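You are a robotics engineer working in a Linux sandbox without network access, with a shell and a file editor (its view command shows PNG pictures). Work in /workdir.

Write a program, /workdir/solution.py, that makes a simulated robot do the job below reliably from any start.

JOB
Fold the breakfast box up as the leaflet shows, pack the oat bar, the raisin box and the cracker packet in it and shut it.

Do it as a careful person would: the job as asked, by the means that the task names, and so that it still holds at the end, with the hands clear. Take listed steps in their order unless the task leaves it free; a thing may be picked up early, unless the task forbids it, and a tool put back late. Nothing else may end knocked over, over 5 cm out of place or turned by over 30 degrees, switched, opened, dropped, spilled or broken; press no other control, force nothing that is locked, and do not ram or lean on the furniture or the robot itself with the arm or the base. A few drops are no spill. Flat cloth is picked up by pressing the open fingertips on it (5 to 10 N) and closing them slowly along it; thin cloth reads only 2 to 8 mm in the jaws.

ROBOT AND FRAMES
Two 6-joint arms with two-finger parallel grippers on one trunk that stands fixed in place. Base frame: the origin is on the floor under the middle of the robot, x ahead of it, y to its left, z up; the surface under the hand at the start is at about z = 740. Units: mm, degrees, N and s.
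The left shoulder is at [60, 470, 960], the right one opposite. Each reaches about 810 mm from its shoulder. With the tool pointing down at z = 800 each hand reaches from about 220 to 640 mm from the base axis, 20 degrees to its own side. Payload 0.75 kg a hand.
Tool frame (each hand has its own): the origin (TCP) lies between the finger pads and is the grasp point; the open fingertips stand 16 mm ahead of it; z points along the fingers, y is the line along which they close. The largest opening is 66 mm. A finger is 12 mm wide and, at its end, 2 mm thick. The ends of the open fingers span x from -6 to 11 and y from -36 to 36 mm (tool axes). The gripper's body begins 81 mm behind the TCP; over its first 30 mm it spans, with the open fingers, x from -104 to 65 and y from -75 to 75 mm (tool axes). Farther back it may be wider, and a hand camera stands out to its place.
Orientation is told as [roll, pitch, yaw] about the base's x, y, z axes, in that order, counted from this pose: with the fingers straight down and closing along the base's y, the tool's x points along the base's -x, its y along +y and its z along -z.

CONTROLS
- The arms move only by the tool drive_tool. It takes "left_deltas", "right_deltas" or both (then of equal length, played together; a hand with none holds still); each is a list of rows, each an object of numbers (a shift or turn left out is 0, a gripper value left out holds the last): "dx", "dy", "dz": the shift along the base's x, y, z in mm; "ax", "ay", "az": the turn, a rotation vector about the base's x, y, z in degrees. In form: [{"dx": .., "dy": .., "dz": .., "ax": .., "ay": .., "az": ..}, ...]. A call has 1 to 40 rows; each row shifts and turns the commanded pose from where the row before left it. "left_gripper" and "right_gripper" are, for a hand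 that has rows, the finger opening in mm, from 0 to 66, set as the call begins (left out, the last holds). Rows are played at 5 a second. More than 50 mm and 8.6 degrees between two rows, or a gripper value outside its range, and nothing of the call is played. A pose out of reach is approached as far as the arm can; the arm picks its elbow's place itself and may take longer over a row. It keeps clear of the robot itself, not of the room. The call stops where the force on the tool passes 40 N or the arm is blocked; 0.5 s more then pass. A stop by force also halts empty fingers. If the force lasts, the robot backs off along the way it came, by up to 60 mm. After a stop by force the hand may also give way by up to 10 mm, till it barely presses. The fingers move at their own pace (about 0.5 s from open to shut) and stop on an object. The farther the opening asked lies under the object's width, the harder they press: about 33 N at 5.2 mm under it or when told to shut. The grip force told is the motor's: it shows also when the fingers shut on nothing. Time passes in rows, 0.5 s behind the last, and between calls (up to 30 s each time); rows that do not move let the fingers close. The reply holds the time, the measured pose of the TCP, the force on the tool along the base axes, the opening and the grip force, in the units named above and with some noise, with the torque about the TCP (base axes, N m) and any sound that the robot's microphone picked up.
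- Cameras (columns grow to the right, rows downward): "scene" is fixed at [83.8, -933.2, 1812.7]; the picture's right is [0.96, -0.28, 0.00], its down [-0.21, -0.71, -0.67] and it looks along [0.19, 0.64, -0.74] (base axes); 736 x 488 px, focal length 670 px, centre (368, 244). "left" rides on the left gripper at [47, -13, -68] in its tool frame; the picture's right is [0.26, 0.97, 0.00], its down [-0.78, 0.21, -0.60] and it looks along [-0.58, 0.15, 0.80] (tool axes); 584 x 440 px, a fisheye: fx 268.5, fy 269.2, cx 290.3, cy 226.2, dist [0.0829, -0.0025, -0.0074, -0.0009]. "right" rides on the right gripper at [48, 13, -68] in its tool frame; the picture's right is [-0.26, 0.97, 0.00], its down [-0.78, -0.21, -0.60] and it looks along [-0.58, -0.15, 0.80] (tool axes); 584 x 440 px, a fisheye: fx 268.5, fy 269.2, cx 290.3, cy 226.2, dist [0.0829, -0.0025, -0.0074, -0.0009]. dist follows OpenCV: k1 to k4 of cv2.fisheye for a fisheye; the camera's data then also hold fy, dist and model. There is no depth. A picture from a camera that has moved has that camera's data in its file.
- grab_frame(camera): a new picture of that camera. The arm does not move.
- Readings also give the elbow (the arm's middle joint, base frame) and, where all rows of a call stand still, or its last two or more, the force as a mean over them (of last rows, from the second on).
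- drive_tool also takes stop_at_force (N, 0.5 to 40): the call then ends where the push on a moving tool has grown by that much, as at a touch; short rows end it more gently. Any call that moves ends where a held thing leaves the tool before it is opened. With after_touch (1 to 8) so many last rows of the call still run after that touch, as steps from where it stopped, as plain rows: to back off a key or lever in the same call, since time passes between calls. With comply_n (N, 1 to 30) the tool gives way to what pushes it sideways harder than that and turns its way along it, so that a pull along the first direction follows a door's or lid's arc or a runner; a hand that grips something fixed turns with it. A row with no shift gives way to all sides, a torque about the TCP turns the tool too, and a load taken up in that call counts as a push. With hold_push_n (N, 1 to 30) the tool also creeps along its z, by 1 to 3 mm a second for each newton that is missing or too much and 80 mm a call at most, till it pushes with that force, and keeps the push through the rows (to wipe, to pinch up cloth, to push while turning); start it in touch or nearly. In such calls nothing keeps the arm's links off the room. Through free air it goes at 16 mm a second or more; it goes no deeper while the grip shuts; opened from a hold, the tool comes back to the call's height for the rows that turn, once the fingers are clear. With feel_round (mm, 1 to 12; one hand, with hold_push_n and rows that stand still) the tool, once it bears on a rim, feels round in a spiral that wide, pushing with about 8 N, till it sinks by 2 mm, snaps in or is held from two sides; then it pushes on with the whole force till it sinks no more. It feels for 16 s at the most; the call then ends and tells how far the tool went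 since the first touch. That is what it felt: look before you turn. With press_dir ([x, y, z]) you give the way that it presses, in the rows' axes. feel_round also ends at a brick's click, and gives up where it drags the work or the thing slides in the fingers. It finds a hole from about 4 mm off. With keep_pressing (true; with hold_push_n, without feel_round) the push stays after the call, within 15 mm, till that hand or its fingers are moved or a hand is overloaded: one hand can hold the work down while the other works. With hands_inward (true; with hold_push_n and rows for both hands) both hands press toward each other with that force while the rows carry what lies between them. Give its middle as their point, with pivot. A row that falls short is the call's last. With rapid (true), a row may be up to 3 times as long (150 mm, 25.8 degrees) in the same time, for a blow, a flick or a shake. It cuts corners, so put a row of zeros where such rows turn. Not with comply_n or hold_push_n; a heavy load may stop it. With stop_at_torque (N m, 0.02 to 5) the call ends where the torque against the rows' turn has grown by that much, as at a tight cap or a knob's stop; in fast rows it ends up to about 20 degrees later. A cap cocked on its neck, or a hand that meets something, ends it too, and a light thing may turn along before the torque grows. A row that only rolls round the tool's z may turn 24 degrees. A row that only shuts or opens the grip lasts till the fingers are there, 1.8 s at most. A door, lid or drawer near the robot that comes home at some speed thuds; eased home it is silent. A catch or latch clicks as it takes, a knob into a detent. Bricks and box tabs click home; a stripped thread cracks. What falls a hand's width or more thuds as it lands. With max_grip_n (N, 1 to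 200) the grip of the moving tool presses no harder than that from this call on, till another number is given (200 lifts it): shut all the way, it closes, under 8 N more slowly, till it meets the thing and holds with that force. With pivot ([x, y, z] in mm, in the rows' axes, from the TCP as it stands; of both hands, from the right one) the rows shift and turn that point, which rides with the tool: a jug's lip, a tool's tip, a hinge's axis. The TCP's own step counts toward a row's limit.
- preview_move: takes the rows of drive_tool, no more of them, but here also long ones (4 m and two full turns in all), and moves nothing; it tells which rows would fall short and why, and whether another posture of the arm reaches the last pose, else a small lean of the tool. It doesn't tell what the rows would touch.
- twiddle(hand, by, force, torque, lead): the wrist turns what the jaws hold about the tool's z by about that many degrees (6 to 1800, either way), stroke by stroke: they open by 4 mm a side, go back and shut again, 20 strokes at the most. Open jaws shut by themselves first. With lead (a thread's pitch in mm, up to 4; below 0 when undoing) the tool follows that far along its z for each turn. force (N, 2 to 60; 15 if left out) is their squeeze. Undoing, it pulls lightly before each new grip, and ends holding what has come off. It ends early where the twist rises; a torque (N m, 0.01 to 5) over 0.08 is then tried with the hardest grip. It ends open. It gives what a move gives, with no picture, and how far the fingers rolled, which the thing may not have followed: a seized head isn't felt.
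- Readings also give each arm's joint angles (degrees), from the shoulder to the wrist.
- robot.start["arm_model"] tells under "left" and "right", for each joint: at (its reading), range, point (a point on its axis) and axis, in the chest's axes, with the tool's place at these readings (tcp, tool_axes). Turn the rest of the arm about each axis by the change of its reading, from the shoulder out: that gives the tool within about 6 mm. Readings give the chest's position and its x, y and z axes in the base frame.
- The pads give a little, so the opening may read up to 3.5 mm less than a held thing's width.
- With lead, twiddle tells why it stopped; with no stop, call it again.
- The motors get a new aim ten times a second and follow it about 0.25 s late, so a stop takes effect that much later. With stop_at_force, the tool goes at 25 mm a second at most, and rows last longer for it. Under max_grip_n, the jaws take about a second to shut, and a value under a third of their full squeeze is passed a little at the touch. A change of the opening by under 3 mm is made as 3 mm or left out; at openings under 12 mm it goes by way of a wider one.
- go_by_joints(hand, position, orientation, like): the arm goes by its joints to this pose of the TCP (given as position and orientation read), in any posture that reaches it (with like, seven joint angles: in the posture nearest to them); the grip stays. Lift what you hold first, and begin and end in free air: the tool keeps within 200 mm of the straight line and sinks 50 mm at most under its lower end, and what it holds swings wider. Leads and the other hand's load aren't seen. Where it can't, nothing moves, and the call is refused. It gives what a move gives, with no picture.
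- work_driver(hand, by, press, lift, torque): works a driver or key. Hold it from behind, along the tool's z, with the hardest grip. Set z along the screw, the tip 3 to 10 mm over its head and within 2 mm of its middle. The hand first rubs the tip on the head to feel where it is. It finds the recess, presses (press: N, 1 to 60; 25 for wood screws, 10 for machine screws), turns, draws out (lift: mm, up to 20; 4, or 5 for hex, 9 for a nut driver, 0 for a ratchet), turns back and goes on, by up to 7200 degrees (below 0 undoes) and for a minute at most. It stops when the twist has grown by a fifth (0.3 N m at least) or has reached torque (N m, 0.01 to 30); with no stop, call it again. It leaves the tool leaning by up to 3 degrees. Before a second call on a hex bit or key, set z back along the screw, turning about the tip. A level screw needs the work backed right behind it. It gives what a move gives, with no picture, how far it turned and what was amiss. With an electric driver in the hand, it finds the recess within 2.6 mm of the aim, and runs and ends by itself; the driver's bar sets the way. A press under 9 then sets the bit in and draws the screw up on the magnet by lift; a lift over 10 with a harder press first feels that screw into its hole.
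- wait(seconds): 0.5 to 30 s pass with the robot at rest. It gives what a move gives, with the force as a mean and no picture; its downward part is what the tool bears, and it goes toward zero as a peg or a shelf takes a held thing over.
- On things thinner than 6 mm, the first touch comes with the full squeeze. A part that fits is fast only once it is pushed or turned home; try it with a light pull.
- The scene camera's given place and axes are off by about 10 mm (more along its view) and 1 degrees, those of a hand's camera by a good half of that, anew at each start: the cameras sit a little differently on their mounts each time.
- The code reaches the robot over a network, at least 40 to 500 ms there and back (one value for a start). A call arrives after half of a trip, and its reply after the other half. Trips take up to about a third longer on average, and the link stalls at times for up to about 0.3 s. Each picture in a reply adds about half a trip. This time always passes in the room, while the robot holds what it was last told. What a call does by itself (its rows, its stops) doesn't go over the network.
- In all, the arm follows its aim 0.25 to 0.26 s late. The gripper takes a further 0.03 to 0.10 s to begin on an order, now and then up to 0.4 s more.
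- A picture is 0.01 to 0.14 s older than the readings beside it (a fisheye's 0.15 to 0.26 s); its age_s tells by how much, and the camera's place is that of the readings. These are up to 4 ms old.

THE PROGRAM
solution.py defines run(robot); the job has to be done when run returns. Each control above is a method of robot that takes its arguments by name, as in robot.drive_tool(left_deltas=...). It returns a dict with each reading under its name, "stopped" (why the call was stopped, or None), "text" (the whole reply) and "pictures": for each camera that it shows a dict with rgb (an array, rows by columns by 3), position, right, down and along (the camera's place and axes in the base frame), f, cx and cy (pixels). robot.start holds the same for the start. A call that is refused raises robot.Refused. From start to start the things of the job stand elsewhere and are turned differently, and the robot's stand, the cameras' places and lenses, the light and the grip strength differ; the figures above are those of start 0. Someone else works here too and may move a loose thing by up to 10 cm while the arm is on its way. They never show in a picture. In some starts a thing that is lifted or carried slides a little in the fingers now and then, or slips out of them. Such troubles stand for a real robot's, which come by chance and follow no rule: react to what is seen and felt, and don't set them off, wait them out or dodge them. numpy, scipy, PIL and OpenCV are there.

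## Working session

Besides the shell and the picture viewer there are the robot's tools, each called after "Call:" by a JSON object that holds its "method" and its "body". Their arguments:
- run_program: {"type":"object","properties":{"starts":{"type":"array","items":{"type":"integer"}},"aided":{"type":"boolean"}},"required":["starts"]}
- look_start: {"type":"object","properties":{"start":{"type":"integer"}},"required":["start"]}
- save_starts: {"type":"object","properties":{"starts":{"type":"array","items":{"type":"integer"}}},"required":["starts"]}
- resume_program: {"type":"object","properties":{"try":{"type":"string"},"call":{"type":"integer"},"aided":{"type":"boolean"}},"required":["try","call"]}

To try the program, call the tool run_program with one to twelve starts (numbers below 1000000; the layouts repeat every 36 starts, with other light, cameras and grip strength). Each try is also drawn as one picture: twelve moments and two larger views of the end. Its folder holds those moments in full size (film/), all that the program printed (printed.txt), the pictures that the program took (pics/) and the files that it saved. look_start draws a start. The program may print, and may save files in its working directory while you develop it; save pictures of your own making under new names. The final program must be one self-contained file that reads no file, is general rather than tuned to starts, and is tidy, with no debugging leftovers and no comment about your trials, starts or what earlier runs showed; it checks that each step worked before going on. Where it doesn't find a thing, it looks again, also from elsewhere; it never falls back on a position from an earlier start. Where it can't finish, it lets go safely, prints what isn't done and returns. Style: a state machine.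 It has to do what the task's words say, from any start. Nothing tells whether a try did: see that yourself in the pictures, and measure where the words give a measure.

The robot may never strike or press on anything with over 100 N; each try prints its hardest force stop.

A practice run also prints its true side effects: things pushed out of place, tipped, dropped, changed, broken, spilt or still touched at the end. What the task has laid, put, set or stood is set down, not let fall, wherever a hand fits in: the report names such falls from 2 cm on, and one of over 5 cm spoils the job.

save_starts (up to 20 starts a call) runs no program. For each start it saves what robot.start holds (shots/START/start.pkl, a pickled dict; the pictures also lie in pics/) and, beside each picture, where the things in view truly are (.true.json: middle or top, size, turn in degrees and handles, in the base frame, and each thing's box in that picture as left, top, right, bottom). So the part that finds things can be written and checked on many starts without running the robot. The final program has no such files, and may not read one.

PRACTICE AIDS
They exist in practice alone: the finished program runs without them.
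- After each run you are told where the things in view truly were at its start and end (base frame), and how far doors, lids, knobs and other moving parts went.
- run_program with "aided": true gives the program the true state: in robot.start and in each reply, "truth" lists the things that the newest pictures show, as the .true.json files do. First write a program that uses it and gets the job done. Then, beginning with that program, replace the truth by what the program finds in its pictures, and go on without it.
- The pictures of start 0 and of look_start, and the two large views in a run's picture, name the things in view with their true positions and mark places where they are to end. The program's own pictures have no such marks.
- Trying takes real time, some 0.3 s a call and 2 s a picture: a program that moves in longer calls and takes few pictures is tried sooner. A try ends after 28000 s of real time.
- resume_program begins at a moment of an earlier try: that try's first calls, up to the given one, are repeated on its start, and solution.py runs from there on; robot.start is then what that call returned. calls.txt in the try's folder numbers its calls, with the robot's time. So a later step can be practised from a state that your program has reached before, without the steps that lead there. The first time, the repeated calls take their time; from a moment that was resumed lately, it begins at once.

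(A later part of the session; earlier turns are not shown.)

```bash
cd /workdir; cat dev/geo.py dev/mot.py
```

```text
import numpy as np
import cv2
from scipy.spatial.transform import Rotation

TABLE = 740.0
CARD = 3.0
X, Y, Z = np.eye(3)
TOOL_DOWN = np.diag([-1.0, 1.0, -1.0])


# ---------------------------------------------------------------- geometry

def rot(axis, degrees):
    """Rotation matrix about an axis."""
    return cv2.Rodrigues(unit(axis) * np.radians(degrees))[0]


def expm(vector):
    """Rotation matrix of a rotation vector in degrees."""
    return cv2.Rodrigues(np.radians(np.asarray(vector, float)))[0]


def logm(matrix):
    """Rotation vector, in degrees, of a rotation matrix."""
    return Rotation.from_matrix(matrix).as_rotvec(degrees=True)


def unit(vector):
    vector = np.asarray(vector, float)
    return vector / np.linalg.norm(vector)


def pose(rotation=np.eye(3), position=(0, 0, 0)):
    matrix = np.eye(4)
    matrix[:3, :3] = rotation
    matrix[:3, 3] = position
    return matrix


def inverse(matrix):
    return pose(matrix[:3, :3].T, -matrix[:3, :3].T @ matrix[:3, 3])


def apply(matrix, points):
    return np.asarray(points, float) @ matrix[:3, :3].T + matrix[:3, 3]


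def twist(six):
    """Pose of a shift (mm) and a rotation vector (degrees)."""
    return pose(expm(six[3:]), six[:3])


def turn_about(point, axis, degrees):
    rotation = rot(axis, degrees)
    return pose(rotation, np.asarray(point, float) - rotation @ point)


def on_table(x, y, yaw):
    return pose(rot(Z, yaw), (x, y, TABLE))


def wrap(degrees, period=360.0):
    return (degrees + period / 2) % period - period / 2


# ---------------------------------------------------------------- arm

UPPER = np.array([60.0, 0.0, 300.0])
FOREARM = 300.0
HAND = 199.8
SIDE = {"left": -1.0, "right": 1.0}
JOINT_RANGE = np.array([[-175, 175], [-104, 70], [2, 178], [-175, 175], [-105, 126], [-175, 175]], float)


def shoulder(hand):
    return np.array([60.0, -470.0 * SIDE[hand], 960.0])


def arm_frames(hand, q):
    """Points and axes of the six joints, and the tool's pose."""
    s = SIDE[hand]
    r0 = rot(Z, s * q[0])
    r1 = r0 @ rot(Y, q[1])
    elbow = shoulder(hand) + r1 @ UPPER
    r2 = r1 @ rot(Y, q[2])
    wrist = elbow + r2[:, 2] * FOREARM
    r3 = r2 @ rot(Z, s * q[3])
    r4 = r3 @ rot(Y, q[4])
    r5 = r4 @ rot(Z, s * q[5])
    points = np.array([shoulder(hand), shoulder(hand), elbow, wrist, wrist, wrist])
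    axes = np.array([s * Z, r0[:, 1], r1[:, 1], s * r2[:, 2], r3[:, 1], s * r4[:, 2]])
    return points, axes, pose(r5, wrist + r5[:, 2] * HAND)


def forward(hand, q):
    return arm_frames(hand, q)[2]


def joints_for(hand, tool, near=None):
    """Joint angles that give a tool pose (elbow up), or None out of reach."""
    s = SIDE[hand]
    wrist = tool[:3, 3] - HAND * tool[:3, 2] - shoulder(hand)
    q0 = np.degrees(np.arctan2(wrist[1], wrist[0]))
    out, upper = np.hypot(wrist[0], wrist[1]), np.linalg.norm(UPPER)
    span = np.hypot(out, wrist[2])
    if span > upper + FOREARM - 0.5:
        return None
    bend = np.degrees(np.arccos((span ** 2 - upper ** 2 - FOREARM ** 2) / (2 * upper * FOREARM)))
    lift = np.degrees(np.arccos((span ** 2 + upper ** 2 - FOREARM ** 2) / (2 * upper * span)))
    offset = np.degrees(np.arctan2(UPPER[0], UPPER[2]))
    q1 = np.degrees(np.arctan2(out, wrist[2])) - lift - offset
    q2 = bend + offset
    m = (rot(Z, q0) @ rot(Y, q1 + q2)).T @ tool[:3, :3]
    q4 = np.degrees(np.arccos(np.clip(m[2, 2], -1, 1)))
    q3 = np.degrees(np.arctan2(m[1, 2], m[0, 2]))
    q5 = np.degrees(np.arctan2(m[2, 1], -m[2, 0]))
    options = [np.array([s * q0, q1, q2, s * q3, q4, s * q5]),
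               np.array([s * q0, q1, q2, wrap(s * q3 + 180), -q4, wrap(s * q5 + 180)])]
    if near is None:
        return options[0]
    for q in options:
        q[3:] = near[3:] + wrap(q[3:] - near[3:])
    return min(options, key=lambda q: np.abs(q - near).sum())


def joint_margin(q):
    if q is None:
        return -99.0
    return float(min((q - JOINT_RANGE[:, 0]).min(), (JOINT_RANGE[:, 1] - q).min()))


# ---------------------------------------------------------------- cameras

class Picture:
    """A picture with its lens and the camera pose that came with it."""

    def __init__(self, data):
        self.rgb = np.asarray(data["rgb"])
        axes = np.array([data["right"], data["down"], data["along"]], float).T
        self.told = pose(Rotation.from_matrix(axes).as_matrix(), data["position"])
        self.focal = np.array([data["f"], data.get("fy", data["f"])], float)
        self.centre = np.array([data["cx"], data["cy"]], float)
        self.dist = data["dist"] if data.get("model") == "fisheye" else None
        self.size = np.array(self.rgb.shape[1::-1])
        smooth = cv2.GaussianBlur(self.rgb.astype(np.float32), (0, 0), 0.8)
        self.light = smooth.mean(2)
        self.brown = np.log((smooth[..., 0] + 8) / (smooth[..., 2] + 8))
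        self.dark = 0.27 * np.percentile(self.light, 90)

    def project(self, points):
        """Pixels of points given in the camera's frame."""
        if self.dist is None:
            return points[..., :2] / np.maximum(points[..., 2:], 1.0) * self.focal + self.centre
        radius = np.hypot(points[..., 0], points[..., 1]) + 1e-9
        angle = np.minimum(np.arctan2(radius, points[..., 2]), 1.5)
        k, a2 = self.dist, angle ** 2
        bent = angle * (1 + a2 * (k[0] + a2 * (k[1] + a2 * (k[2] + a2 * k[3]))))
        return points[..., :2] * (bent / radius)[..., None] * self.focal + self.centre

    def rays(self, pixels):
        """Unit rays, in the camera's frame, through pixels."""
        flat = (np.asarray(pixels, float) - self.centre) / self.focal
        if self.dist is None:
            rays = np.concatenate([flat, np.ones_like(flat[..., :1])], -1)
            return rays / np.linalg.norm(rays, axis=-1, keepdims=True)
        bent = np.linalg.norm(flat, axis=-1) + 1e-9
        angle, k = bent.copy(), self.dist
        for _ in range(8):
            a2 = angle ** 2
            angle = bent / (1 + a2 * (k[0] + a2 * (k[1] + a2 * (k[2] + a2 * k[3]))))
        return np.concatenate([flat * (np.sin(angle) / bent)[..., None], np.cos(angle)[..., None]], -1)

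    def sample(self, image, pixels, outside=0.0):
        pixels = pixels.astype(np.float32)
        return cv2.remap(image, pixels[..., 0], pixels[..., 1], cv2.INTER_LINEAR,
                         borderMode=cv2.BORDER_CONSTANT, borderValue=outside)


# ---------------------------------------------------------------- the box
# Box frame: origin under the middle of the floor, y toward the front wall, z up.

def mirrored(half):
    return half + [(-x, y) for x, y in reversed(half)]


def box_panels():
    """name: (parent, point on the crease, crease axis, outline in the flat blank)."""
    panels = {
        "floor": (None, (0, 0), X, mirrored([(96.5, -101.6), (96.5, 101.6)])),
        "front": ("floor", (0, 101.6), X, mirrored([(96.5, 101.6), (96.5, 149.7)])),
        "top": ("front", (0, 149.7), X, mirrored([(93.5, 149.7), (93.5, 156.2)])),
        "inner": ("top", (0, 156.2), X, mirrored([(93.0, 156.2), (91.5, 201.5), (70, 201.5), (69, 203.8),
                                                  (37, 203.8), (36, 201.5)])),
        "back": ("floor", (0, -101.6), -X, mirrored([(95.0, -149.7), (95.0, -101.6)])),
        "lid": ("back", (0, -149.7), -X, mirrored([(91.7, -343.2), (91.7, -149.7)])),
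        "tuck": ("lid", (0, -343.2), -X, mirrored([(74.5, -383.0), (86.0, -343.2)])),
    }
    for tag, s in (("+", 1), ("-", -1)):
        def side(points):
            return [(s * x, y) for x, y in points][::s]
        panels["side" + tag] = ("floor", (s * 96.5, 0), -s * Y,
                                side([(96.5, -98.2), (144.8, -98.2), (144.8, 98.2), (96.5, 98.2)]))
        panels["fear" + tag] = ("side" + tag, (0, 98.2), X,
                                side([(99.0, 98.2), (143.3, 98.2), (143.3, 136), (133, 156.4), (99.0, 156.4)]))
        panels["bear" + tag] = ("side" + tag, (0, -98.2), -X,
                                side([(99.0, -155.5), (133, -155.5), (143.3, -133), (143.3, -98.2), (99.0, -98.2)]))
        panels["wing" + tag] = ("lid", (s * 91.7, 0), -s * Y,
                                side([(91.7, -337), (131.3, -322.5), (131.3, -201), (120, -180), (106, -163.5),
                                      (91.7, -157.5)]))
    return panels


PANELS = box_panels()


def panel_poses(angles):
    """Pose of each panel: from the flat blank to the box frame."""
    poses = {}
    for name, (parent, point, axis, _) in PANELS.items():
        if parent is None:
            poses[name] = np.eye(4)
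        elif angles.get(name, 0.0) == 0.0:
            poses[name] = poses[parent]
        else:
            poses[name] = poses[parent] @ turn_about(np.r_[point, CARD / 2], axis, angles[name])
    return poses
from est import *
import pickle,time
KEYS=("dx","dy","dz","ax","ay","az")
def tool_pose(r,h):
    return pose(Rotation.from_euler("xyz",r[h+"_orientation"],degrees=True).as_matrix()@TOOL_DOWN,r[h+"_position"])
def rpy(p,r=0,pi=0,y=0):
    return pose(Rotation.from_euler("xyz",[r,pi,y],degrees=True).as_matrix()@TOOL_DOWN,p)
def gap(a,b):
    return np.r_[b[:3,3]-a[:3,3],logm(b[:3,:3]@a[:3,:3].T)]
def between(a,b,step=40.,turn=7.):
    d=gap(a,b)
    n=max(1,int(np.ceil(max(np.linalg.norm(d[:3])/step,np.linalg.norm(d[3:])/turn))))
    return [pose(expm(d[3:]*k/n)@a[:3,:3],a[:3,3]+d[:3]*k/n) for k in range(1,n+1)]
STIFFNESS=np.array([200,290,230,60,100,60])*1000*np.radians(1)**2
class Unreachable(Exception): pass

class Arm:
    """Keeps one arm's command, and learns how far sag and friction leave the arm behind it."""
    def __init__(self,hand,reply):
        self.hand=hand
        self.q=np.delete(reply[hand+"_joint angles"],2)
        self.read(reply)
        self.command=tool_pose(reply,hand)
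        self.aim=self.q.copy()
        self.slip=np.zeros(6); self.push=np.zeros(3)
        self.lag=np.r_[np.zeros(6),-0.8,-0.5,0.08,0.8,0.55,0.2,0.25,0.2]
        self.cov=np.diag(np.square([3,3,4,.7,.7,.7,.4,.4,.05,.25,.2,.08,.08,.08]))
        self.lag[:6]=-np.linalg.solve(self.terms(self.q,self.slip)[:,:6],self.terms(self.q,self.slip)@self.lag)
    def read(self,reply):
        told=np.delete(reply[self.hand+"_joint angles"],2)
        q=joints_for(self.hand,tool_pose(reply,self.hand),told)
        self.q=q if q is not None and abs(q-told).max()<0.6 else told
        self.width=reply[self.hand+"_width"]
        self.force=np.array(reply[self.hand+"_wrist_force"])
    def jacobian(self,q):
        points,axes,tool=arm_frames(self.hand,q)
        return np.hstack([np.radians(np.cross(axes,tool[:3,3]-points)),axes]).T,tool
    def terms(self,q,slip):
        jac,tool=self.jacobian(q)
        fixed=np.eye(6); fixed[3:,3:]=tool[:3,:3]
        return np.hstack([fixed,(jac*weight_torques(self.hand,q))[:,1:3],jac*slip])
    def command_for(self,q):
        self.slip=np.clip(self.slip+(q-self.aim)/0.2,-1,1)
        self.aim=q
        jac,tool=self.jacobian(q)
        lead=self.terms(q,self.slip)@self.lag+jac@(jac[:3].T@self.push/STIFFNESS)
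        return pose(expm(lead[3:])@tool[:3,:3],tool[:3,3]+lead[:3])
    def learn(self):
        terms=self.terms(self.q,self.slip); jac,tool=self.jacobian(self.q)
        noise=jac@np.diag(np.square(0.06+0.35*self.lag[8:]*(2-abs(self.slip))))@jac.T+np.diag([.3]*3+[.01]*3)
        gain=self.cov@terms.T@np.linalg.inv(terms@self.cov@terms.T+noise)
        self.lag=self.lag+gain@(gap(tool,self.command)-terms@self.lag)
        self.cov=self.cov-gain@terms@self.cov+np.diag([.05]*3+[.002]*3+[0]*8)

class Rig:
    def __init__(s,robot,state=None):
        s.robot=robot; s.r=robot.start; s.log=[]; s.n=0
        s.arms={h:Arm(h,s.r) for h in HANDS}; s.world=World()
        s.f=open('log.txt','w'); s.truth={}
        s.goal={h:s.at(h) for h in HANDS}
        if state: s.n,s.arms,s.world,s.goal,s.truth=pickle.load(open(state,'rb'))
        s.note('start',s.r)
    def mark(s,name):
        pickle.dump((s.n,s.arms,s.world,s.goal,s.truth),open(name+'.pkl','wb')); s.say('MARK',name,'call',s.n,'t',s.r['time_s']); s.save()
    def say(s,*a):
        with np.printoptions(precision=1,suppress=True,linewidth=200): print(*a,file=s.f,flush=True)
    def note(s,kind,r,**kw):
        for t in r.get('truth',[]): s.truth[t['name']]=dict(t,n=s.n)
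        s.log.append(dict(kind=kind,n=s.n,x=s.world.x.copy(),cov=s.world.cov.copy(),q={h:s.arms[h].q for h in HANDS},goal=dict(s.goal),r={k:v for k,v in r.items() if k not in('text',)},**kw))
    def save(s): pickle.dump(s.log,open('log.pkl','wb'))
    def at(s,h): return s.world.tool(h,s.arms[h].q)
    def play(s,paths,grip={},rest=0,free=False,push={},**kw):
        n=max(len(p) for p in paths.values())
        joints={}
        for h,p in paths.items():
            q=s.arms[h].aim; joints[h]=[]
            for T in list(p)+[p[-1]]*(n+rest-len(p)):
                q=s.world.readings_for(h,T,q)
                if joint_margin(q)<0: raise Unreachable((h,T.round(2),q))
                joints[h].append(q)
        rows={h:[] for h in paths}
        before={h:s.arms[h].push for h in push}
        for k in range(n+rest):
            for h in push: s.arms[h].push=before[h]+(np.asarray(push[h],float)-before[h])*min(1,(k+1)/n)
            goals={h:s.arms[h].command_for(joints[h][k]) for h in paths}
            steps={h:gap(s.arms[h].command,goals[h]) for h in paths}
            parts=max(int(max(np.linalg.norm(d[:3])/49.5,np.linalg.norm(d[3:])/8.5))+1 for d in steps.values())
            for h in paths:
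                rows[h]+=[dict(zip(KEYS,map(float,steps[h]/parts)))]*parts
                s.arms[h].command=goals[h]
        s.goal.update({h:p[-1] for h,p in paths.items()})
        total=len(next(iter(rows.values())))
        for a in range(0,total,40):
            args=dict(kw)
            for h in paths:
                args[h+'_deltas']=rows[h][a:a+40]
                if h in grip: args[h+'_gripper']=float(grip[h])
            s.r=s.robot.drive_tool(**args); s.n+=1
            for h in HANDS: s.arms[h].read(s.r)
            s.note('move',s.r)
            if s.r['stopped']:
                s.say('STOP',s.r['stopped'])
                for h in paths:
                    A=s.arms[h]; A.aim=A.q.copy(); A.slip*=0; A.command=A.command_for(A.q); s.goal[h]=s.at(h)
                    A.cov[:6,:6]+=np.diag([25]*3+[1]*3)
                return False
        if free:
            for h in paths: s.arms[h].learn()
        return True
    def go(s,goals,grip={},rest=0,step=40.,turn=7.,**kw):
        paths={}
        for h,Ts in goals.items():
            paths[h]=[]; a=s.goal[h]
            for T in (Ts if isinstance(Ts,list) else [Ts]): paths[h]+=between(a,T,step,turn); a=T
        return s.play(paths,grip,rest,**kw)
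    def picture(s,c,data):
        p=Picture(data); p.name=c
        if c!='scene': p.joints=s.arms[c].q
        return p
    def look(s,c):
        f=s.robot.grab_frame(camera=c); s.n+=1; s.note('pic',f)
        return s.picture(c,f['pictures'][c])
```

```bash
cd /workdir; cat dev/job.py dev/ex.py dev/lg.py dev/show.sh
```

```text
from ex import *
from util import truebox,xyyaw
OTHER={'left':'right','right':'left'}
def crease(name,station=0.):
    """frame on a crease of the flat blank: x toward the flap's edge, z up"""
    _,p,axis,_=PANELS[name]; out=np.cross(Z,axis)
    return pose(np.column_stack([out,np.cross(Z,out),Z]),np.r_[p,0]+station*abs(axis))
class Job(Rig):
    def sync(s):
        T={k:v for k,v in s.truth.items() if v['n']==s.n}
        flat={k:v for k,v in T.items() if k=='breakfast box' or (abs(v.get('now',9))<3 and v['centre'][2]<744)}
        b=s.truth['breakfast box']
        B=truebox(flat) if len(flat)>2 and 'breakfast box' in flat else on_table(*b['centre'][:2],b['yaw']-180)
        s.world.x[World.BOX]=xyyaw(B)+np.r_[s.__dict__.get('bias',[0,0]),0]
        for i,n in enumerate(HINGES,World.ANGLES.start):
            t=s.truth.get('breakfast box '+TN[n])
            if t: s.world.x[i]=t['now']
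        return s.world.box()
    def st(s,tag,*names,hands=HANDS):
        s.show=hands; status(s,tag,*names)
        for h in hands:
            if s.r[h+'_gripper_force']>4: s.say('      ',h,'w',s.r[h+'_width'],s.r[h+'_gripper_force'])
        snd=[v for k,v in s.r.items() if 'sound' in k]
        if snd and snd[0]: s.say('      SOUND',snd)
    def joints(s,h,T):
        q=s.world.readings_for(h,T,np.array([45,30,85,0,60,0.]))
        if q is None: return None
        if q[4]<0: q=q*[1,1,1,1,-1,1]+[0,0,0,180,0,180]
        q[3:]=wrap(q[3:]); return q
    def margin(s,h,Ts):
        qs=[s.joints(h,T) for T in Ts]
        if any(q is None for q in qs): return -99
        if np.abs(np.diff([q[5] for q in qs]+[qs[-1][5]])).max()>170: return -50
        return min(joint_margin(q) for q in qs)
    def route(s,h,T,height):
        a=s.goal[h]; up=a.copy(); up[2,3]=max(a[2,3],TABLE+height); over=T.copy(); over[2,3]=max(T[2,3],TABLE+height)
        qa,qb=s.joints(h,up),s.joints(h,over)
        if qa is None or qb is None: raise Unreachable(h,up,over)
        n=int(max(abs(qb-qa).max()/6,np.linalg.norm(gap(up,over)[:3])/40,np.linalg.norm(gap(up,over)[3:])/7))+1
        mid=[s.world.tool(h,qa+(qb-qa)*k/n) for k in range(1,n)]
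        return ([up] if up[2,3]>a[2,3]+1 else [])+mid+[over,T]
    def travel(s,goals,height=110,grip={},**kw):
        for h in goals: s.arms[h].push=np.zeros(3)
        assert s.go({h:s.route(h,T,height) for h,T in goals.items()},grip,rest=1,free=True,turn=8,step=45,**kw)
    def park(s,h):
        return frame([300,-300*SIDE[h],TABLE+170],-Z,Y)
    def seat(s,h,T,w,z):
        """the pose moved up or down till its lowest fingertip corner is z over the table"""
        corners=[(x,y,TIP[2]) for x in (-2,8.5) for y in (-w/2-2,w/2+2)]
        return pose(position=Z*(TABLE+z+s.dz[h]-apply(T,corners)[:,2].min()))@T
    def jaws(s,h,w,**kw):
        s.r=s.robot.drive_tool(**{h+'_deltas':[{'dx':0.0}],h+'_gripper':float(w)},**kw); s.n+=1
        for k in HANDS: s.arms[k].read(s.r)
        s.note('move',s.r)
    def nip(s,h,name,station,length,sign,inside=8.,roll=36,squeeze=18):
        E=s.sync()@crease(name,station); w=min(66,length+inside+7); tilt=-np.degrees(2.6/w)
        def R(z,a,w): return E@frame([-inside,0,z+s.dz[h]],[sd(a),0,-cd(a)],sign*X,-sign*w/2)
        s.travel({h:R(25,tilt,w)},grip={h:w})
        s.go({h:R(10,tilt,w)},rest=1,step=8,free=True)
        s.go({h:R(3,tilt,w)},step=5,push={h:-8*Z})
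        s.go({h:[R(3,tilt,w-2),R(3,tilt,w-5)]},push={h:-20*Z},grip={h:w-4})
        s.jaws(h,length-8,max_grip_n=squeeze); s.st('squeeze',name,hands=[h])
        w=s.arms[h].width
        assert s.go({h:R(3,roll,w-2)},turn=8); s.st('roll',name,hands=[h])
        s.go({h:[R(12,roll,w),R(45,roll-10,w)]},grip={h:s.arms[h].width+3},push={h:0*Z},step=25)
    def holder(s,h,u,v,z,lean=30,closing=X):
        B=s.world.box()
        return s.seat(h,B@frame([u,v,z],[0,SIDE[h]*sd(lean),-cd(lean)],closing),40,z)
    def sweep(s,h,name,station,length,sign,top,hold,lean=12):
        o=OTHER[h]; E=s.sync()@crease(name,station); a0=s.world.angles()[name]
        side=E[:3,:3].T@s.world.box()[:3,1]*SIDE[h]*np.tan(np.radians(lean))*[0,1,0]
        def P(r,z,a=5): return E@frame([r,0,z+s.dz[h]+1],side+[-sd(a),0,-cd(a)],sign*X,sign*30)
        s.travel({h:P(length+10,45),o:s.holder(o,*hold,25)},grip={h:60,o:40})
        s.go({h:P(length+8,12),o:s.holder(o,*hold,12)},rest=1,step=15,free=True)
        s.go({h:P(length+5,1),o:s.holder(o,*hold,3)},push={o:-17*Z},step=6)
        def tip(a):
            if a<=90: return length*cd(a)+1.5*sd(a)-2*cd(a), max(1,length*sd(a)-6-6*sd(a))
            r=length-11; return r*cd(a)+1.5*sd(a), 1.5+r*sd(a)-1.5*cd(a)
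        def N(a): return {h:0.012*(16+0.34*(a-16))/0.04*E[:3,:3]@[-sd(a),0,cd(a)]}
        for lo,hi in [(a0,30),(30,60),(60,90),(90,120),(120,top)]:
            assert s.go({h:[P(*tip(a)) for a in np.linspace(lo,hi,4)]},push=N(hi),step=10); s.st('arc%d'%hi,name,hands=[h]) if hi in(30,top) else 0
        firm(s,h,2); s.st('firm',name,hands=[h])
        s.go({h:[P(*tip(a)) for a in np.linspace(top,90,5)]+[P(10,length-8),P(15,length+25)]},push={h:0*Z},step=20)
        s.go({o:s.holder(o,*hold,30)},push={o:0*Z}); s.st('free',name)
    def doubt(s,h,z=15):
        s.arms[h].cov[2,2]+=z*z
    def drag(s,x,y,yaw,spots={'left':(0,125),'right':(0,-230)}):
        B=s.sync(); a=xyyaw(B); b=np.array([x,y,yaw])
        def P(h,c,z): return s.seat(h,frame(apply(on_table(*c),np.r_[spots[h],0]),[0,SIDE[h]*(0.4 if h=='left' else 0),-1],Y),10,z)
        s.travel({h:P(h,a,25) for h in spots},grip={h:10 for h in spots})
        s.go({h:P(h,a,10) for h in spots},rest=1,step=10,free=True)
        kw=dict(hold_push_n=7,press_dir=[0,0,-1])
        s.go({h:P(h,a,5) for h in spots},rest=3,**kw)
        n=int(max(np.linalg.norm(b[:2]-a[:2])/8,abs(b[2]-a[2])/2))+1
        for part in (range(1,n//2+1),range(n//2+1,n+1)):
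            s.go({h:[P(h,a+(b-a)*k/n,5) for k in part] for h in spots},push={h:4*unit(P(h,b,5)[:3,3]-P(h,a,5)[:3,3]) for h in spots},**kw); s.st('dragged')
        s.go({h:P(h,b,40) for h in spots},push={h:0*Z for h in spots})
        for h in spots: s.doubt(h); s.arms[h].learn()
        s.go({h:P(h,b,60) for h in spots},rest=1,free=True)
    def place(s,x,y,yaw,tol=8):
        for k in range(3):
            a=xyyaw(s.sync())
            if np.linalg.norm(a[:2]-[x,y])<tol and abs(a[2]-yaw)<2.5: return
            s.drag(x,y,yaw)
from mot import *
TN={'side+':'left side','side-':'right side','fear+':'left front ear','fear-':'right front ear','bear+':'left back ear','bear-':'right back ear','front':'front wall','top':'wall top','inner':'inner wall','back':'back wall','lid':'lid','wing+':'left lid wing','wing-':'right lid wing','tuck':'lid flap'}
def frame(point,ahead,closing,tip_y=0.):
    """tool pose with z along ahead, y near closing, the tip (at tool y = tip_y) on point"""
    z=unit(ahead); y=unit(np.asarray(closing,float)-np.dot(closing,z)*z); R=np.column_stack([np.cross(y,z),y,z])
    return pose(R,np.asarray(point,float)-R@(TIP+Y*tip_y))
def status(g,tag,*names):
    t=g.truth; b=t.get('breakfast box',{})
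    B=g.world.box()
    out=[tag,g.n,'box','%d,%d,%d'%(*b['centre'][:2],b['yaw']-180)+('' if not b['tilt'] else ' tilt%d'%b['tilt'])]
    for n in names:
        e=t.get('breakfast box '+TN[n]); out+=[n,None if e is None else (e['now'] if e['n']==g.n else '(%s)'%e['now'])]
    for h in HANDS:
        if h in getattr(g,'show',HANDS): out+=[h[0],'tip',apply(inverse(B)@g.at(h),TIP),'err',B[:3,:3].T@gap(g.goal[h],g.at(h))[:3],'F',(B[:3,:3].T@g.arms[h].force).round().astype(int)]
    g.say(*out)
def sd(a): return np.sin(np.radians(a))
def cd(a): return np.cos(np.radians(a))
def firm(g,h,tries=3,tol=1.5,gain=0.8,limit=22):
    """raise the push till the hand is at its goal"""
    A=g.arms[h]
    for k in range(tries):
        e=gap(g.at(h),g.goal[h])[:3]
        if np.linalg.norm(e)<tol: break
        J=A.jacobian(A.q)[0][:3]; C=(J/STIFFNESS)@J.T
        F=A.push+gain*np.linalg.solve(C+0.25*np.eye(3),e)
        F*=min(1,limit/np.linalg.norm(F))
        g.go({h:g.goal[h]},push={h:F})
def truebox_now(g,B0,c0=(335,-22),y0=175):
    b=g.truth['breakfast box']; return on_table(B0[0,3]+b['centre'][0]-c0[0],B0[1,3]+b['centre'][1]-c0[1],np.degrees(np.arctan2(B0[1,0],B0[0,0]))+b['yaw']-y0)
def ang(g,n): return g.truth['breakfast box '+TN[n]]['now']
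import sys; sys.path.insert(0,'/workdir/dev')
from job import *
from util import *
def load(run):
    return pickle.load(open(glob.glob('/workdir/runs/%03d*'%run)[0]+'/log.pkl','rb'))
def trace(run,h,a,b,*names):
    W=World()
    for e in load(run):
        if a<=e['n']<=b and e['kind']=='move':
            W.x=e['x']; B=W.box(); T=inverse(B)@W.tool(h,e['q'][h]); w=e['r'][h+'_width']; G=inverse(B)@e['goal'][h]
            t={x['name']:x for x in e['r'].get('truth',[])}
            print(e['n'],'w',w,e['r'][h+'_gripper_force'],'tips',apply(T,TIP-Y*w/2),apply(T,TIP+Y*w/2),'err',gap(G,T),'F',(B[:3,:3].T@e['r'][h+'_wrist_force']).round(),[t.get('breakfast box '+TN[n],{}).get('now') for n in names])
if __name__=='__main__': trace(int(sys.argv[1]),sys.argv[2],int(sys.argv[3]),int(sys.argv[4]),*sys.argv[5:])
#!/bin/bash
d=$(ls -d /workdir/runs/* | tail -1); echo $d; cat $d/log.txt | cut -c1-${1:-230}
```

```bash
cd /workdir; cat dev/est.py dev/vis.py dev/util.py
```

```text
from vis import *

HANDS = ("left", "right")
HINGES = NAMES[1:]
TIP = np.array([3.3, 0.0, 15.5])
MOUNT = {"left": pose(Rotation.from_matrix([[0.256, -0.776, -0.577], [0.967, 0.206, 0.152], [0.0, -0.597, 0.802]]).as_matrix(), (47.3, -11.8, -68.3)),
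         "right": pose(Rotation.from_matrix([[-0.257, -0.776, -0.577], [0.966, -0.206, -0.154], [0.0, -0.597, 0.802]]).as_matrix(), (47.3, 11.8, -68.3))}


def weight_torques(hand, q):
    """Rough gravity torques at shoulder and elbow, about 1 in a usual posture."""
    points, axes, tool = arm_frames(hand, q)
    masses = ((points[1] + points[2]) / 2, (points[2] + points[3]) / 2, points[3] + 90 * tool[:3, 2])
    levers = [sum(axes[j] @ np.cross(m - points[j], -Z) for m in masses[j - 1:]) for j in (1, 2)]
    return np.array([0, levers[0] / 900, levers[1] / 400, 0, 0, 0])


class World:
    """Gaussian estimate of the arms' and cameras' errors, the box's place and its crease angles."""

    ARM_SPREAD = [4, 4, 4, 0.4, 0.4, 0.4] + [1.5, 1, 1, 4, 3, 3] + [0.4, 0.4] + [5, 5, 5, 0.7, 0.7, 0.7]
    ARM = {"left": slice(0, 20), "right": slice(20, 40)}
    SCENE, BOX, ANGLES = slice(40, 46), slice(46, 49), slice(49, 49 + len(HINGES))

    def __init__(self):
        spread = self.ARM_SPREAD * 2 + [12, 12, 18, 1.1, 1.1, 1.1] + [40, 40, 4] + [0.05] * len(HINGES)
        self.x = np.zeros(len(spread))
        self.cov = np.diag(np.square(spread, dtype=float))

    def box(self, x=None):
        return on_table(*(self.x if x is None else x)[self.BOX])

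    def angles(self, x=None):
        return dict(zip(HINGES, (self.x if x is None else x)[self.ANGLES]))

    def arm_error(self, hand, q, x):
        e = x[self.ARM[hand]]
        base = pose(position=shoulder(hand)) @ twist(e[:6]) @ pose(position=-shoulder(hand))
        return base, e[6:12] + np.r_[0, e[12:14], 0, 0, 0] * weight_torques(hand, q)

    def tool(self, hand, q, x=None):
        """True pose of the tool at these joint readings."""
        base, offsets = self.arm_error(hand, q, self.x if x is None else x)
        return base @ forward(hand, q + offsets)

    def readings_for(self, hand, tool, near):
        """Joint readings at which the tool truly has this pose."""
        base, offsets = self.arm_error(hand, near, self.x)
        q = joints_for(hand, inverse(base) @ tool, near + offsets)
        return None if q is None else q - self.arm_error(hand, q, self.x)[1]

    def mount(self, hand, x=None):
        return MOUNT[hand] @ twist((self.x if x is None else x)[self.ARM[hand]][14:])

    def camera(self, picture, x=None):
        x = self.x if x is None else x
        if picture.name == "scene":
            return picture.told @ twist(x[self.SCENE])
        return self.tool(picture.name, picture.joints, x) @ self.mount(picture.name, x)

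    def loosen(self, shift=0.0, turn=0.0, **angles):
        """Add doubt to the box's place; set creases to (expected angle, spread)."""
        self.cov[self.BOX, self.BOX] += np.diag(np.square([shift, shift, turn]))
        for name, (value, spread) in angles.items():
            i = self.ANGLES.start + HINGES.index(name)
            self.x[i] = value
            self.cov[i, :] = self.cov[:, i] = 0
            self.cov[i, i] = spread ** 2

    def update(self, pictures, reaches=(12, 8, 5, 3, 3)):
        """Fit the box's outline in the pictures; returns the share and number of edge points that agree."""
        count = len(self.x)
        jitter = np.tile([0.5, 0.5, 0.5, 0.12, 0.12, 0.12], len(pictures))
        prior = np.zeros((count + len(jitter),) * 2)
        prior[:count, :count] = np.linalg.inv(self.cov)
        prior[count:, count:] = np.diag(jitter ** -2.0)
        start = np.r_[self.x, 0 * jitter]
        x = start.copy()

        def view(k, v):
            return inverse(self.box(v)) @ self.camera(pictures[k], v) @ twist(v[count + 6 * k:count + 6 * k + 6])

        for reach in reaches:
            now, slopes = [], []
            for k, picture in enumerate(pictures):
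                camera, angles = view(k, x), self.angles(x)
                edges = find_edges(picture, camera, angles, reach)
                errors = edge_errors(picture, camera, angles, edges)
                slope = np.zeros((len(errors), len(x)))
                local = np.column_stack([(edge_errors(picture, camera @ twist(0.01 * e), angles, edges) - errors) / 0.01
                                         for e in np.eye(6)])
                own = self.SCENE if picture.name == "scene" else self.ARM[picture.name]
                for i in np.r_[own, self.BOX, count + 6 * k:count + 6 * k + 6]:
                    change = inverse(camera) @ view(k, x + 0.01 * np.eye(len(x))[i])
                    slope[:, i] = local @ np.r_[change[:3, 3], logm(change[:3, :3])] / 0.01
                for i, name in enumerate(HINGES, self.ANGLES.start):
                    if self.cov[i, i] > 0.01:
                        moved = {**angles, name: angles[name] + 0.01}
                        slope[:, i] = (edge_errors(picture, camera, moved, edges) - errors) / 0.01
                now.append(errors)
                slopes.append(slope)
            now, slope = np.concatenate(now), np.concatenate(slopes)
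            step, scale = np.zeros(len(x)), reach / 4
            for _ in range(6):
                weight = 1 / (1 + ((now + slope @ step) / scale) ** 2) / max(scale, 1.2) ** 2
                normal = slope.T @ (slope * weight[:, None]) + prior
                step = -np.linalg.solve(normal, slope.T @ (weight * now) + prior @ (x - start))
            x = x + step
        self.x, self.cov = x[:count], np.linalg.inv(normal)[:count, :count]
        good = int((np.abs(now + slope @ step) < 1.2).sum())
        return good / max(len(now), 1), good
from geo import *

NAMES = list(PANELS)


def inside(polygon, points, margin=0.0):
    """Which flat points lie inside a (nearly convex, anticlockwise) outline."""
    hull = HULLS[polygon]
    return ((points[..., None, :2] * hull[:, :2]).sum(-1) < hull[:, 2] + margin).all(-1)


def half_planes(outline):
    corners = cv2.convexHull(np.array(outline, np.float32), clockwise=False)[:, 0].astype(float)
    along = np.roll(corners, -1, 0) - corners
    normals = np.stack([along[:, 1], -along[:, 0]], 1) / np.linalg.norm(along, axis=1)[:, None]
    return np.column_stack([normals, (normals * corners).sum(1)])


HULLS = {name: half_planes(panel[3]) for name, panel in PANELS.items()}


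def rim_points(spacing=7.0):
    """Points round each panel: panel index, place in the blank, outward direction, neighbour."""
    rows = []
    for index, name in enumerate(NAMES):
        corners = np.array(PANELS[name][3], float)
        if cv2.contourArea(corners.astype(np.float32), True) < 0:
            corners = corners[::-1]
        for a, b in zip(corners, np.roll(corners, -1, 0)):
            length = np.linalg.norm(b - a)
            out = np.array([b[1] - a[1], a[0] - b[0]]) / length
            count = int((length - 3) / spacing + 0.5)
            for k in range(count):
                point = a + (b - a) * (1.5 + (length - 3) * (k + 0.5) / count) / length
                joined = [n for n in NAMES if n != name and inside(n, point + 0.6 * out)
                          and (PANELS[n][0] == name or PANELS[name][0] == n)]
                rows.append([index, *point, *out, NAMES.index(joined[0]) if joined else -1])
    rows = np.array(rows)
    zeros = np.zeros(len(rows))
    return (rows[:, 0].astype(int), np.column_stack([rows[:, 1:3], zeros]),
            np.column_stack([rows[:, 3:5], zeros]), rows[:, 5].astype(int))


RIM_PANEL, RIM_POINT, RIM_OUT, RIM_NEXT = rim_points()


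def stacked(angles):
    poses = panel_poses(angles)
    return np.array([poses[name] for name in NAMES])


def carry(poses, points):
    return np.einsum("nij,nj->ni", poses[:, :3, :3], points) + poses[:, :3, 3]


def first_hit(poses, eye, targets):
    """Where rays from the eye first meet card, as a share of the way to their targets, and on which panel."""
    share, which = np.full(len(targets), np.inf), np.full(len(targets), -1)
    for index, name in enumerate(NAMES):
        back = inverse(poses[index])
        start, ends = apply(back, eye), apply(back, targets)
        for face in (0.0, CARD):
            with np.errstate(divide="ignore", invalid="ignore"):
                s = (face - start[2]) / (ends[:, 2] - start[2])
                hit = (s > 0) & (s < share) & inside(name, start + s[:, None] * (ends - start))
            share[hit], which[hit] = s[hit], index
    return share, which


def outline_seen(picture, camera, angles):
    """Visible rim points for a camera pose in the box frame: panel, point, pixel, outward normal, backdrop."""
    poses = stacked(angles)
    eye = camera[:3, 3]
    each = poses[RIM_PANEL]
    place = carry(each, RIM_POINT + Z * CARD / 2)
    out = np.einsum("nij,nj->ni", each[:, :3, :3], RIM_OUT)
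    face = each[:, :3, 2]
    to_eye = eye - place
    distance = np.linalg.norm(to_eye, axis=1)
    top_near = (to_eye * face).sum(1) > 0
    cut_seen = (to_eye * out).sum(1) > 0
    points = RIM_POINT + np.outer(top_near != cut_seen, Z * CARD)
    place = carry(each, points)
    to_camera = inverse(camera)
    pixels = picture.project(apply(to_camera, place))
    along = picture.project(apply(to_camera, place + np.cross(face, out))) - pixels
    normals = np.stack([along[:, 1], -along[:, 0]], 1) / (np.linalg.norm(along, axis=1)[:, None] + 1e-9)
    middle = picture.project(apply(to_camera, carry(each, RIM_POINT - 3 * RIM_OUT + Z * CARD / 2)))
    normals *= np.sign(((pixels - middle) * normals).sum(1))[:, None]
    keep = (pixels > 6).all(1) & (pixels < picture.size - 6).all(1) & (apply(to_camera, place)[:, 2] > 20)
    share, _ = first_hit(poses, eye, place)
    keep &= share > 1 - 4.0 / distance
    backdrop = np.full(len(place), -1)
    for offset in (5.0, 2.0):
        rays = picture.rays(pixels + offset * normals) @ camera[:3, :3].T
        share, which = first_hit(poses, eye, eye + rays * distance[:, None])
        backdrop = np.where(which >= 0, which, backdrop)
        keep &= (which < 0) | (share > 1 + 6.0 / distance)
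    return RIM_PANEL[keep], points[keep], pixels[keep], normals[keep], backdrop[keep]


def find_edges(picture, camera, angles, reach):
    """Match the box's outline against the table: panel, point, found pixel, normal."""
    panel, points, pixels, normals, backdrop = outline_seen(picture, camera, angles)
    keep = backdrop < 0
    panel, points, pixels, normals = panel[keep], points[keep], pixels[keep], normals[keep]
    if not len(panel):
        return panel, points, pixels, normals
    steps = np.arange(-reach - 4, reach + 4.01, 0.5)
    line = pixels[:, None] + steps[None, :, None] * normals[:, None]
    brown = picture.sample(picture.brown, line)
    light = np.log(picture.sample(picture.light, line) + 4)
    lit = cv2.erode(light, np.ones((1, 17))) > np.log(picture.dark + 4)
    kernel = np.array([[1, 1, 1, 1, 1, 0.5, 0, -0.5, -1, -1, -1, -1, -1]], np.float32) / 5.5
    fall = cv2.filter2D(brown, -1, kernel)
    rise = -cv2.filter2D(light, -1, kernel)
    score = np.where(lit & (fall > 0.08), fall + 0.3 * np.clip(rise, -0.2, 0.8), 0)
    score[:, :8] = score[:, -8:] = 0
    best = np.argmax(score * (1 - 0.4 * (steps / (reach + 4)) ** 2), 1).clip(1, len(steps) - 2)
    rows = np.arange(len(best))
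    before, peak, after = score[rows, best - 1], score[rows, best], score[rows, best + 1]
    good = (peak > 0.15) & (before > 0) & (after > 0)
    shift = steps[best] + 0.5 * np.clip(0.5 * (before - after) / np.minimum(before - 2 * peak + after, -1e-4), -1, 1)
    return panel[good], points[good], (pixels + shift[:, None] * normals)[good], normals[good]


def edge_errors(picture, camera, angles, edges):
    panel, points, pixels, normals = edges
    seen = picture.project(apply(inverse(camera), carry(stacked(angles)[panel], points)))
    return ((seen - pixels) * normals).sum(1)


def solve(errors, x, sigma, scale, rounds=3):
    """Robust Gauss-Newton; x is pulled toward zero with the given spreads."""
    sigma = np.asarray(sigma, float)
    for _ in range(rounds):
        now = errors(x)
        slope = np.column_stack([(errors(x + 0.01 * e) - now) / 0.01 for e in np.eye(len(x))])
        step = np.zeros(len(x))
        for _ in range(4):
            weight = 1 / (1 + ((now + slope @ step) / scale) ** 2) / max(scale, 1.5) ** 2
            normal = slope.T @ (slope * weight[:, None]) + np.diag(sigma ** -2.0)
            step = -np.linalg.solve(normal, slope.T @ (weight * now) + x / sigma ** 2)
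        x = x + step
    return x, normal


def fit_camera(picture, camera, angles, sigma, reaches=(24, 16, 10, 6, 4, 3)):
    x = np.zeros(6)
    for reach in reaches:
        edges = find_edges(picture, camera @ twist(x), angles, reach)
        x, normal = solve(lambda v: edge_errors(picture, camera @ twist(v), angles, edges), x, sigma, reach / 4, 2)
    return camera @ twist(x), edges, edge_errors(picture, camera @ twist(x), angles, edges), normal


def blank_mask(yaw, cell, size):
    mask = np.zeros((size, size), np.uint8)
    for panel in PANELS.values():
        corners = (np.array(panel[3]) + (0, 90)) @ rot(Z, yaw)[:2, :2].T / cell + size // 2
        cv2.fillPoly(mask, [np.round(corners[:, ::-1] * 8).astype(np.int32)], 1, shift=3)
    return mask


def search_blank(picture, camera, yaws, cell=6.0):
    """Coarse place of the flat blank on the table, and how well it fits."""
    xs, ys = np.arange(-300, 1000, cell), np.arange(-1000, 700, cell)
    grid = np.stack([*np.meshgrid(xs, ys, indexing="ij"), np.full((len(xs), len(ys)), TABLE)], -1)
    local = apply(inverse(camera), grid)
    pixels = picture.project(local)
    valid = (picture.sample(picture.light, pixels) > picture.dark) & (local[..., 2] > 0)
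    brown = picture.sample(picture.brown, pixels)
    best = (-np.inf, None)
    work = valid & (abs(grid[..., 0] - 380) < 200) & (abs(grid[..., 1] + 100) < 500)
    low, high = np.percentile(brown[work], [20, 88])
    image = (np.clip((brown - (low + high) / 2) / (high - low) * 3, -1, 1) * valid).astype(np.float32)
    size = int(680 / cell) | 1
    for yaw in yaws:
        mask = blank_mask(yaw, cell, size)
        ring = cv2.dilate(mask, np.ones((9, 9))) - mask
        band = mask - cv2.erode(mask, np.ones((9, 9)))
        template = (0.25 * mask + band - 1.0 * ring.astype(float)).astype(np.float32)
        score = cv2.matchTemplate(image, template, cv2.TM_CCORR) / np.abs(template).sum()
        i, j = np.unravel_index(score.argmax(), score.shape)
        if score[i, j] > best[0]:
            middle = np.array([xs[i + size // 2], ys[j + size // 2], 0]) + rot(Z, yaw) @ (0, 90, 0)
            best = (score[i, j], on_table(middle[0], middle[1], yaw))
    return best
import json,pickle,glob,sys
from vis import *
def loadpic(f):
    d=json.load(open(f[:-4]+'.json')); d['rgb']=cv2.imread(f)[...,::-1]
    return Picture(d)
def truth(i):
    T={}
    for c in ['scene','left','right']:
        for x in json.load(open(f'/workdir/shots/{i}/pics/000_{c}.true.json'))['things']: T[x['name']]=x
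    return T
def lastrun(k=1): return sorted(glob.glob('/workdir/runs/*'))[-k]
def tile(ims,cols,out='/workdir/pics/m.png'):
    h=max(i.shape[0] for i in ims); w=max(i.shape[1] for i in ims)
    rows=(len(ims)+cols-1)//cols
    M=np.zeros((rows*h,cols*w,3),np.uint8)
    for k,im in enumerate(ims):
        M[k//cols*h:k//cols*h+im.shape[0],k%cols*w:k%cols*w+im.shape[1]]=im
    cv2.imwrite(out,M)
def draw(pic,cam,angles,edges=None,scale=1,flip=None):
    im=cv2.resize(pic.rgb[...,::-1].copy(),None,fx=scale,fy=scale,interpolation=cv2.INTER_CUBIC)
    if cam is not None:
        pn,pt,px,nm,bd=outline_seen(pic,cam,angles)
        for p,b in zip(px,bd): cv2.circle(im,tuple(((p+.5)*scale).astype(int)),1,(0,0,255) if b<0 else (255,0,255),-1)
    if edges is not None:
        for p in edges[2]: cv2.circle(im,tuple(((p+.5)*scale).astype(int)),1,(0,255,0),-1)
    if flip or (flip is None and pic.dist is not None): im=im[::-1,::-1].copy()
    return im
def truebox(T):
    b=T['breakfast box']; a=[];
    # refine yaw from part centres
    ref={'front wall':(0,125.7),'back wall':(0,-125.7),'left side':(120.65,0),'right side':(-120.65,0),'inner wall':(0,180),'left back ear':(120.5,-125.3),'right back ear':(-120.5,-125.3),'left front ear':(120.5,127.3),'right front ear':(-120.5,127.3),'lid':(0,-246.4)}
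    A=[(0,0)];B=[b['centre'][:2]]
    for k,v in ref.items():
        if 'breakfast box '+k in T: A.append(v);B.append(T['breakfast box '+k]['centre'][:2])
    A=np.array(A)@[1,1j];B=np.array(B)@[1,1j]
    z=((B-B.mean())*np.conj(A-A.mean())).sum(); z/=abs(z); c=B.mean()-z*A.mean()
    return on_table(c.real,c.imag,np.degrees(np.angle(z)))
def xyyaw(B): return np.array([B[0,3],B[1,3],np.degrees(np.arctan2(B[1,0],B[0,0]))])
np.set_printoptions(precision=1,suppress=True,linewidth=200)
```

```bash
cd /workdir; dev/show.sh; ls runs/020_start10 runs/020_start10/film; ls runs/006_start10; cat runs/006_start10/calls.txt | head -30; ls shots/10; ls shots/10/pics
```

```text
/workdir/runs/020_start10
dragged 12 box 347,-25,-4 l tip [ 27.  110.3   6.6] err [ 5.2 -2.2 -2.3] F [-7  6  5] r tip [  34.6 -238.     3.3] err [-1.   4.1 -3. ] F [-11  -5  13]
dragged 13 box 376,-44,-2 l tip [54.  93.1  6.1] err [ 5.1 -3.7 -2.8] F [-9  7  8] r tip [  81.  -252.6    3.4] err [ 0.9  4.  -2.9] F [-9 -4 12]
dragged 19 box 382,-47,-2 l tip [  6.9 119.5   6.5] err [ 2.6 -1.5 -2.4] F [-5  5  4] r tip [  10.4 -234.8    3.3] err [ 1.7 -1.1 -3. ] F [-6 -5  3]
dragged 20 box 392,-52,-1 l tip [ 17.5 111.5   6.1] err [ 4.9 -1.8 -2.8] F [-10   9  10] r tip [  25.  -237.6    2.9] err [-0.9  3.6 -3.4] F [-13  -4  17]
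squeeze 28 box 391,-51,-1 side- 0.2 r tip [-117.9  -42.4    2.7] err [-0.3 -2.3 -0.4] F [-4 -7 27]
       right w 53.5 16.5
roll 29 box 395,-51,-1 side- 38.0 r tip [-113.   -42.3   18.3] err [-3.7 -2.1 -1.2] F [-8 -9 24]
       right w 44.1 8.5
squeeze 35 box 395,-52,-1 side- 15.3 r tip [-116.1  -42.7    2.7] err [ 1.5 -2.5 -0.4] F [-2 -7 27]
       right w 51.8 16.6
STOP stopped in row 6 (right hand): the force on the tool passed its limit at 40 N (the readings are from after the stop); the commanded pose is now the measured one
FAIL AssertionError()
runs/020_start10:
calls.txt
film
film.png
log.pkl
log.txt
printed.txt
solution.py

runs/020_start10/film:
00_12s.png
01_18s.png
02_24s.png
03_24s.png
04_30s.png
05_36s.png
06_43s.png
07_52s.png
08_59s.png
09_59s.png
10_68s.png
11_71s.png
calls.txt
down.pkl
film
film.png
log.pkl
log.txt
near.pkl
pics
printed.txt
solution.py
1 3.9 s drive_tool
2 5.1 s drive_tool
3 6.5 s drive_tool
4 7.7 s drive_tool
5 9.1 s drive_tool
6 10.3 s drive_tool
7 11.7 s drive_tool
8 12.9 s drive_tool
9 14.3 s drive_tool
10 15.5 s drive_tool
11 16.6 s drive_tool
12 18.2 s drive_tool
13 20.3 s drive_tool
14 21.5 s drive_tool
15 22.6 s drive_tool
16 23.8 s drive_tool
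17 25.0 s drive_tool
18 26.2 s drive_tool
19 27.8 s drive_tool
20 29.8 s drive_tool
21 30.9 s drive_tool
22 32.1 s drive_tool
23 33.3 s drive_tool
24 34.5 s drive_tool
25 36.1 s drive_tool
26 37.6 s drive_tool
27 39.6 s drive_tool
28 40.8 s drive_tool
29 42.0 s drive_tool
30 43.2 s drive_tool
pics
start.pkl
000_left.json
000_left.png
000_left.true.json
000_right.json
000_right.png
000_right.true.json
000_scene.json
000_scene.png
000_scene.true.json
```

View /workdir/start0/pics/000_scene.png

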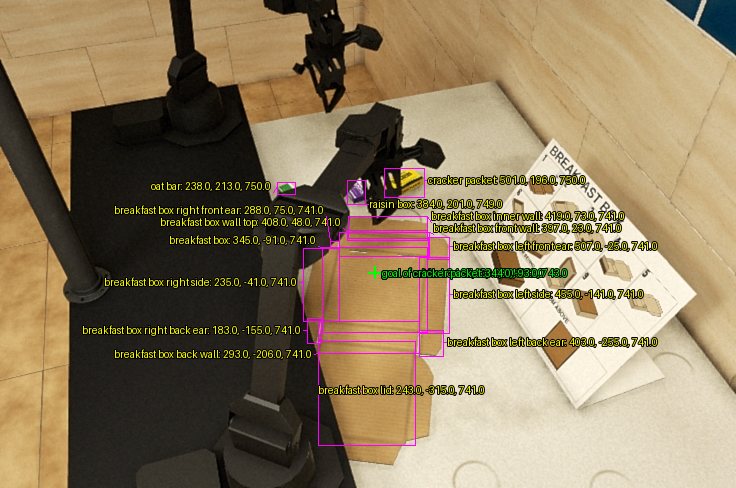

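```bash
cd /workdir; ls -la pics | head -40; cat shots/10/pics/000_scene.true.json | head -c 3500; ls runs; ls runs/001*/pics runs/002*/pics | head -50
```

```text
total 1488
drwxr-xr-x 2 agent agent    4096 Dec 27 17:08 .
drwxr-xr-x 7 agent agent    4096 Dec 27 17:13 ..
-rw-r--r-- 1 agent agent 1512189 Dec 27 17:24 m.png
{"time_s": 0.0, "things": [{"name": "breakfast box", "centre": [335.0, -22.0, 741.0], "size": [193.0, 203.0, 3.0], "yaw": 175.0, "tilt": 0, "foot_top_z": [740.0, 743.0], "box": [288, 239, 379, 306]}, {"name": "oat bar", "centre": [253.0, 392.0, 750.0], "size": [105.0, 36.0, 20.0], "yaw": -6.0, "tilt": 0, "foot_top_z": [740.0, 760.0], "box": [283, 160, 305, 172]}, {"name": "breakfast box inside", "top": [335.0, -24.0, 743.0], "size": [166.0, 166.0], "yaw": 175.0}, {"name": "raisin box", "centre": [420.0, 389.0, 749.0], "size": [62.0, 42.0, 19.0], "yaw": 81.0, "tilt": 0, "foot_top_z": [740.0, 759.0], "box": [350, 156, 366, 173]}, {"name": "cracker packet", "centre": [583.0, 158.0, 750.0], "size": [85.0, 50.0, 20.0], "yaw": 11.0, "tilt": 0, "foot_top_z": [740.0, 760.0], "box": [409, 200, 446, 222]}, {"name": "breakfast box right side", "centre": [215.0, -12.0, 741.0], "moves": "turns", "axis": [0.09, 1.0, 0.0], "pivot": [239.0, -14.0, 741.0], "now": 0.0, "shut_open": [90.0, 0.0], "box": [266, 240, 298, 305]}, {"name": "breakfast box back wall", "centre": [324.0, -148.0, 741.0], "moves": "turns", "axis": [-1.0, 0.09, 0.0], "pivot": [326.0, -124.0, 741.0], "now": -0.0, "shut_open": [90.0, 0.0], "box": [285, 305, 379, 325]}, {"name": "breakfast box front wall", "centre": [346.0, 103.0, 741.0], "moves": "turns", "axis": [1.0, -0.09, 0.0], "pivot": [344.0, 79.0, 741.0], "now": -0.0, "shut_open": [90.0, 0.0], "box": [298, 226, 377, 240]}, {"name": "breakfast box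 right back ear", "centre": [204.0, -136.0, 741.0], "handles": [[206.0, -157.0, 741.0]], "moves": "turns", "axis": [-1.0, 0.09, 0.0], "pivot": [205.0, -109.0, 741.0], "now": 0.0, "shut_open": [90.0, 0.0], "box": [264, 304, 287, 327]}, {"name": "breakfast box right front ear", "centre": [226.0, 115.0, 741.0], "handles": [[232.0, 138.0, 741.0]], "moves": "turns", "axis": [1.0, -0.09, 0.0], "pivot": [223.0, 86.0, 741.0], "now": -0.0, "shut_open": [90.0, 0.0], "box": [280, 224, 299, 241]}, {"name": "breakfast box wall top", "centre": [348.0, 130.0, 741.0], "moves": "turns", "axis": [1.0, -0.09, 0.0], "pivot": [348.0, 127.0, 741.0], "now": -0.0, "shut_open": [90.0, 0.0], "box": [302, 225, 375, 226]}, {"name": "breakfast box left side", "centre": [455.0, -33.0, 741.0], "moves": "turns", "axis": [-0.09, -1.0, 0.0], "pivot": [431.0, -31.0, 741.0], "now": 0.0, "shut_open": [90.0, 0.0], "box": [377, 240, 401, 305]}, {"name": "breakfast box inner wall", "centre": [351.0, 157.0, 741.0], "handles": [[352.0, 173.0, 741.0]], "moves": "turns", "axis": [1.0, -0.09, 0.0], "pivot": [349.0, 133.0, 741.0], "now": 0.0, "shut_open": [90.0, 0.0], "box": [302, 212, 375, 225]}, {"name": "breakfast box left back ear", "centre": [444.0, -158.0, 741.0], "handles": [[432.0, -177.0, 741.0]], "moves": "turns", "axis": [-1.0, 0.09, 0.0], "pivot": [447.0, -131.0, 741.0], "now": 0.0, "shut_open": [90.0, 0.0], "box": [380, 304, 401, 326]}, {"name": "breakfast box left front ear", "centre": [466.0, 94.0, 741.0], "handles": [[458.0, 117.0, 741.0]], "moves": "turns", "axis": [1.0, -0.09, 0.0], "pivot": [464.0, 65.0, 741.0], "now": -0.0, "shut_open": [90.0, 0.0], "box": [378, 224, 395, 240]}, {"name": "breakfast box lid", "centre": [313.0, -268.0, 741.0], "moves": "turns", "axis": [-1.0, 0.09, 0.0], "pivot": [322.0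, -171.0, 741.0], "now": 0.0, "shut_open": [90.0, 0.0], "box": [273, 324, 380, 417]}]}002_start3
003_start10
004_start10
004_start17
005_start10
006_start10
007_start10
008_start10
009_start10
010_start10
011_start10
012_start10
013_start10
014_start10
015_start10
016_start10
017_start10
018_start10
019_start10
020_start10
runs/002_start3/pics:
000_left.json
000_left.png
000_right.json
000_right.png
000_scene.json
000_scene.png
002_right.json
002_right.png
004_right.json
004_right.png
007_right.json
007_right.png
009_right.json
009_right.png
012_right.json
012_right.png
014_right.json
014_right.png
015_scene.json
015_scene.pngls: cannot access 'runs/001*/pics': No such file or directory
```

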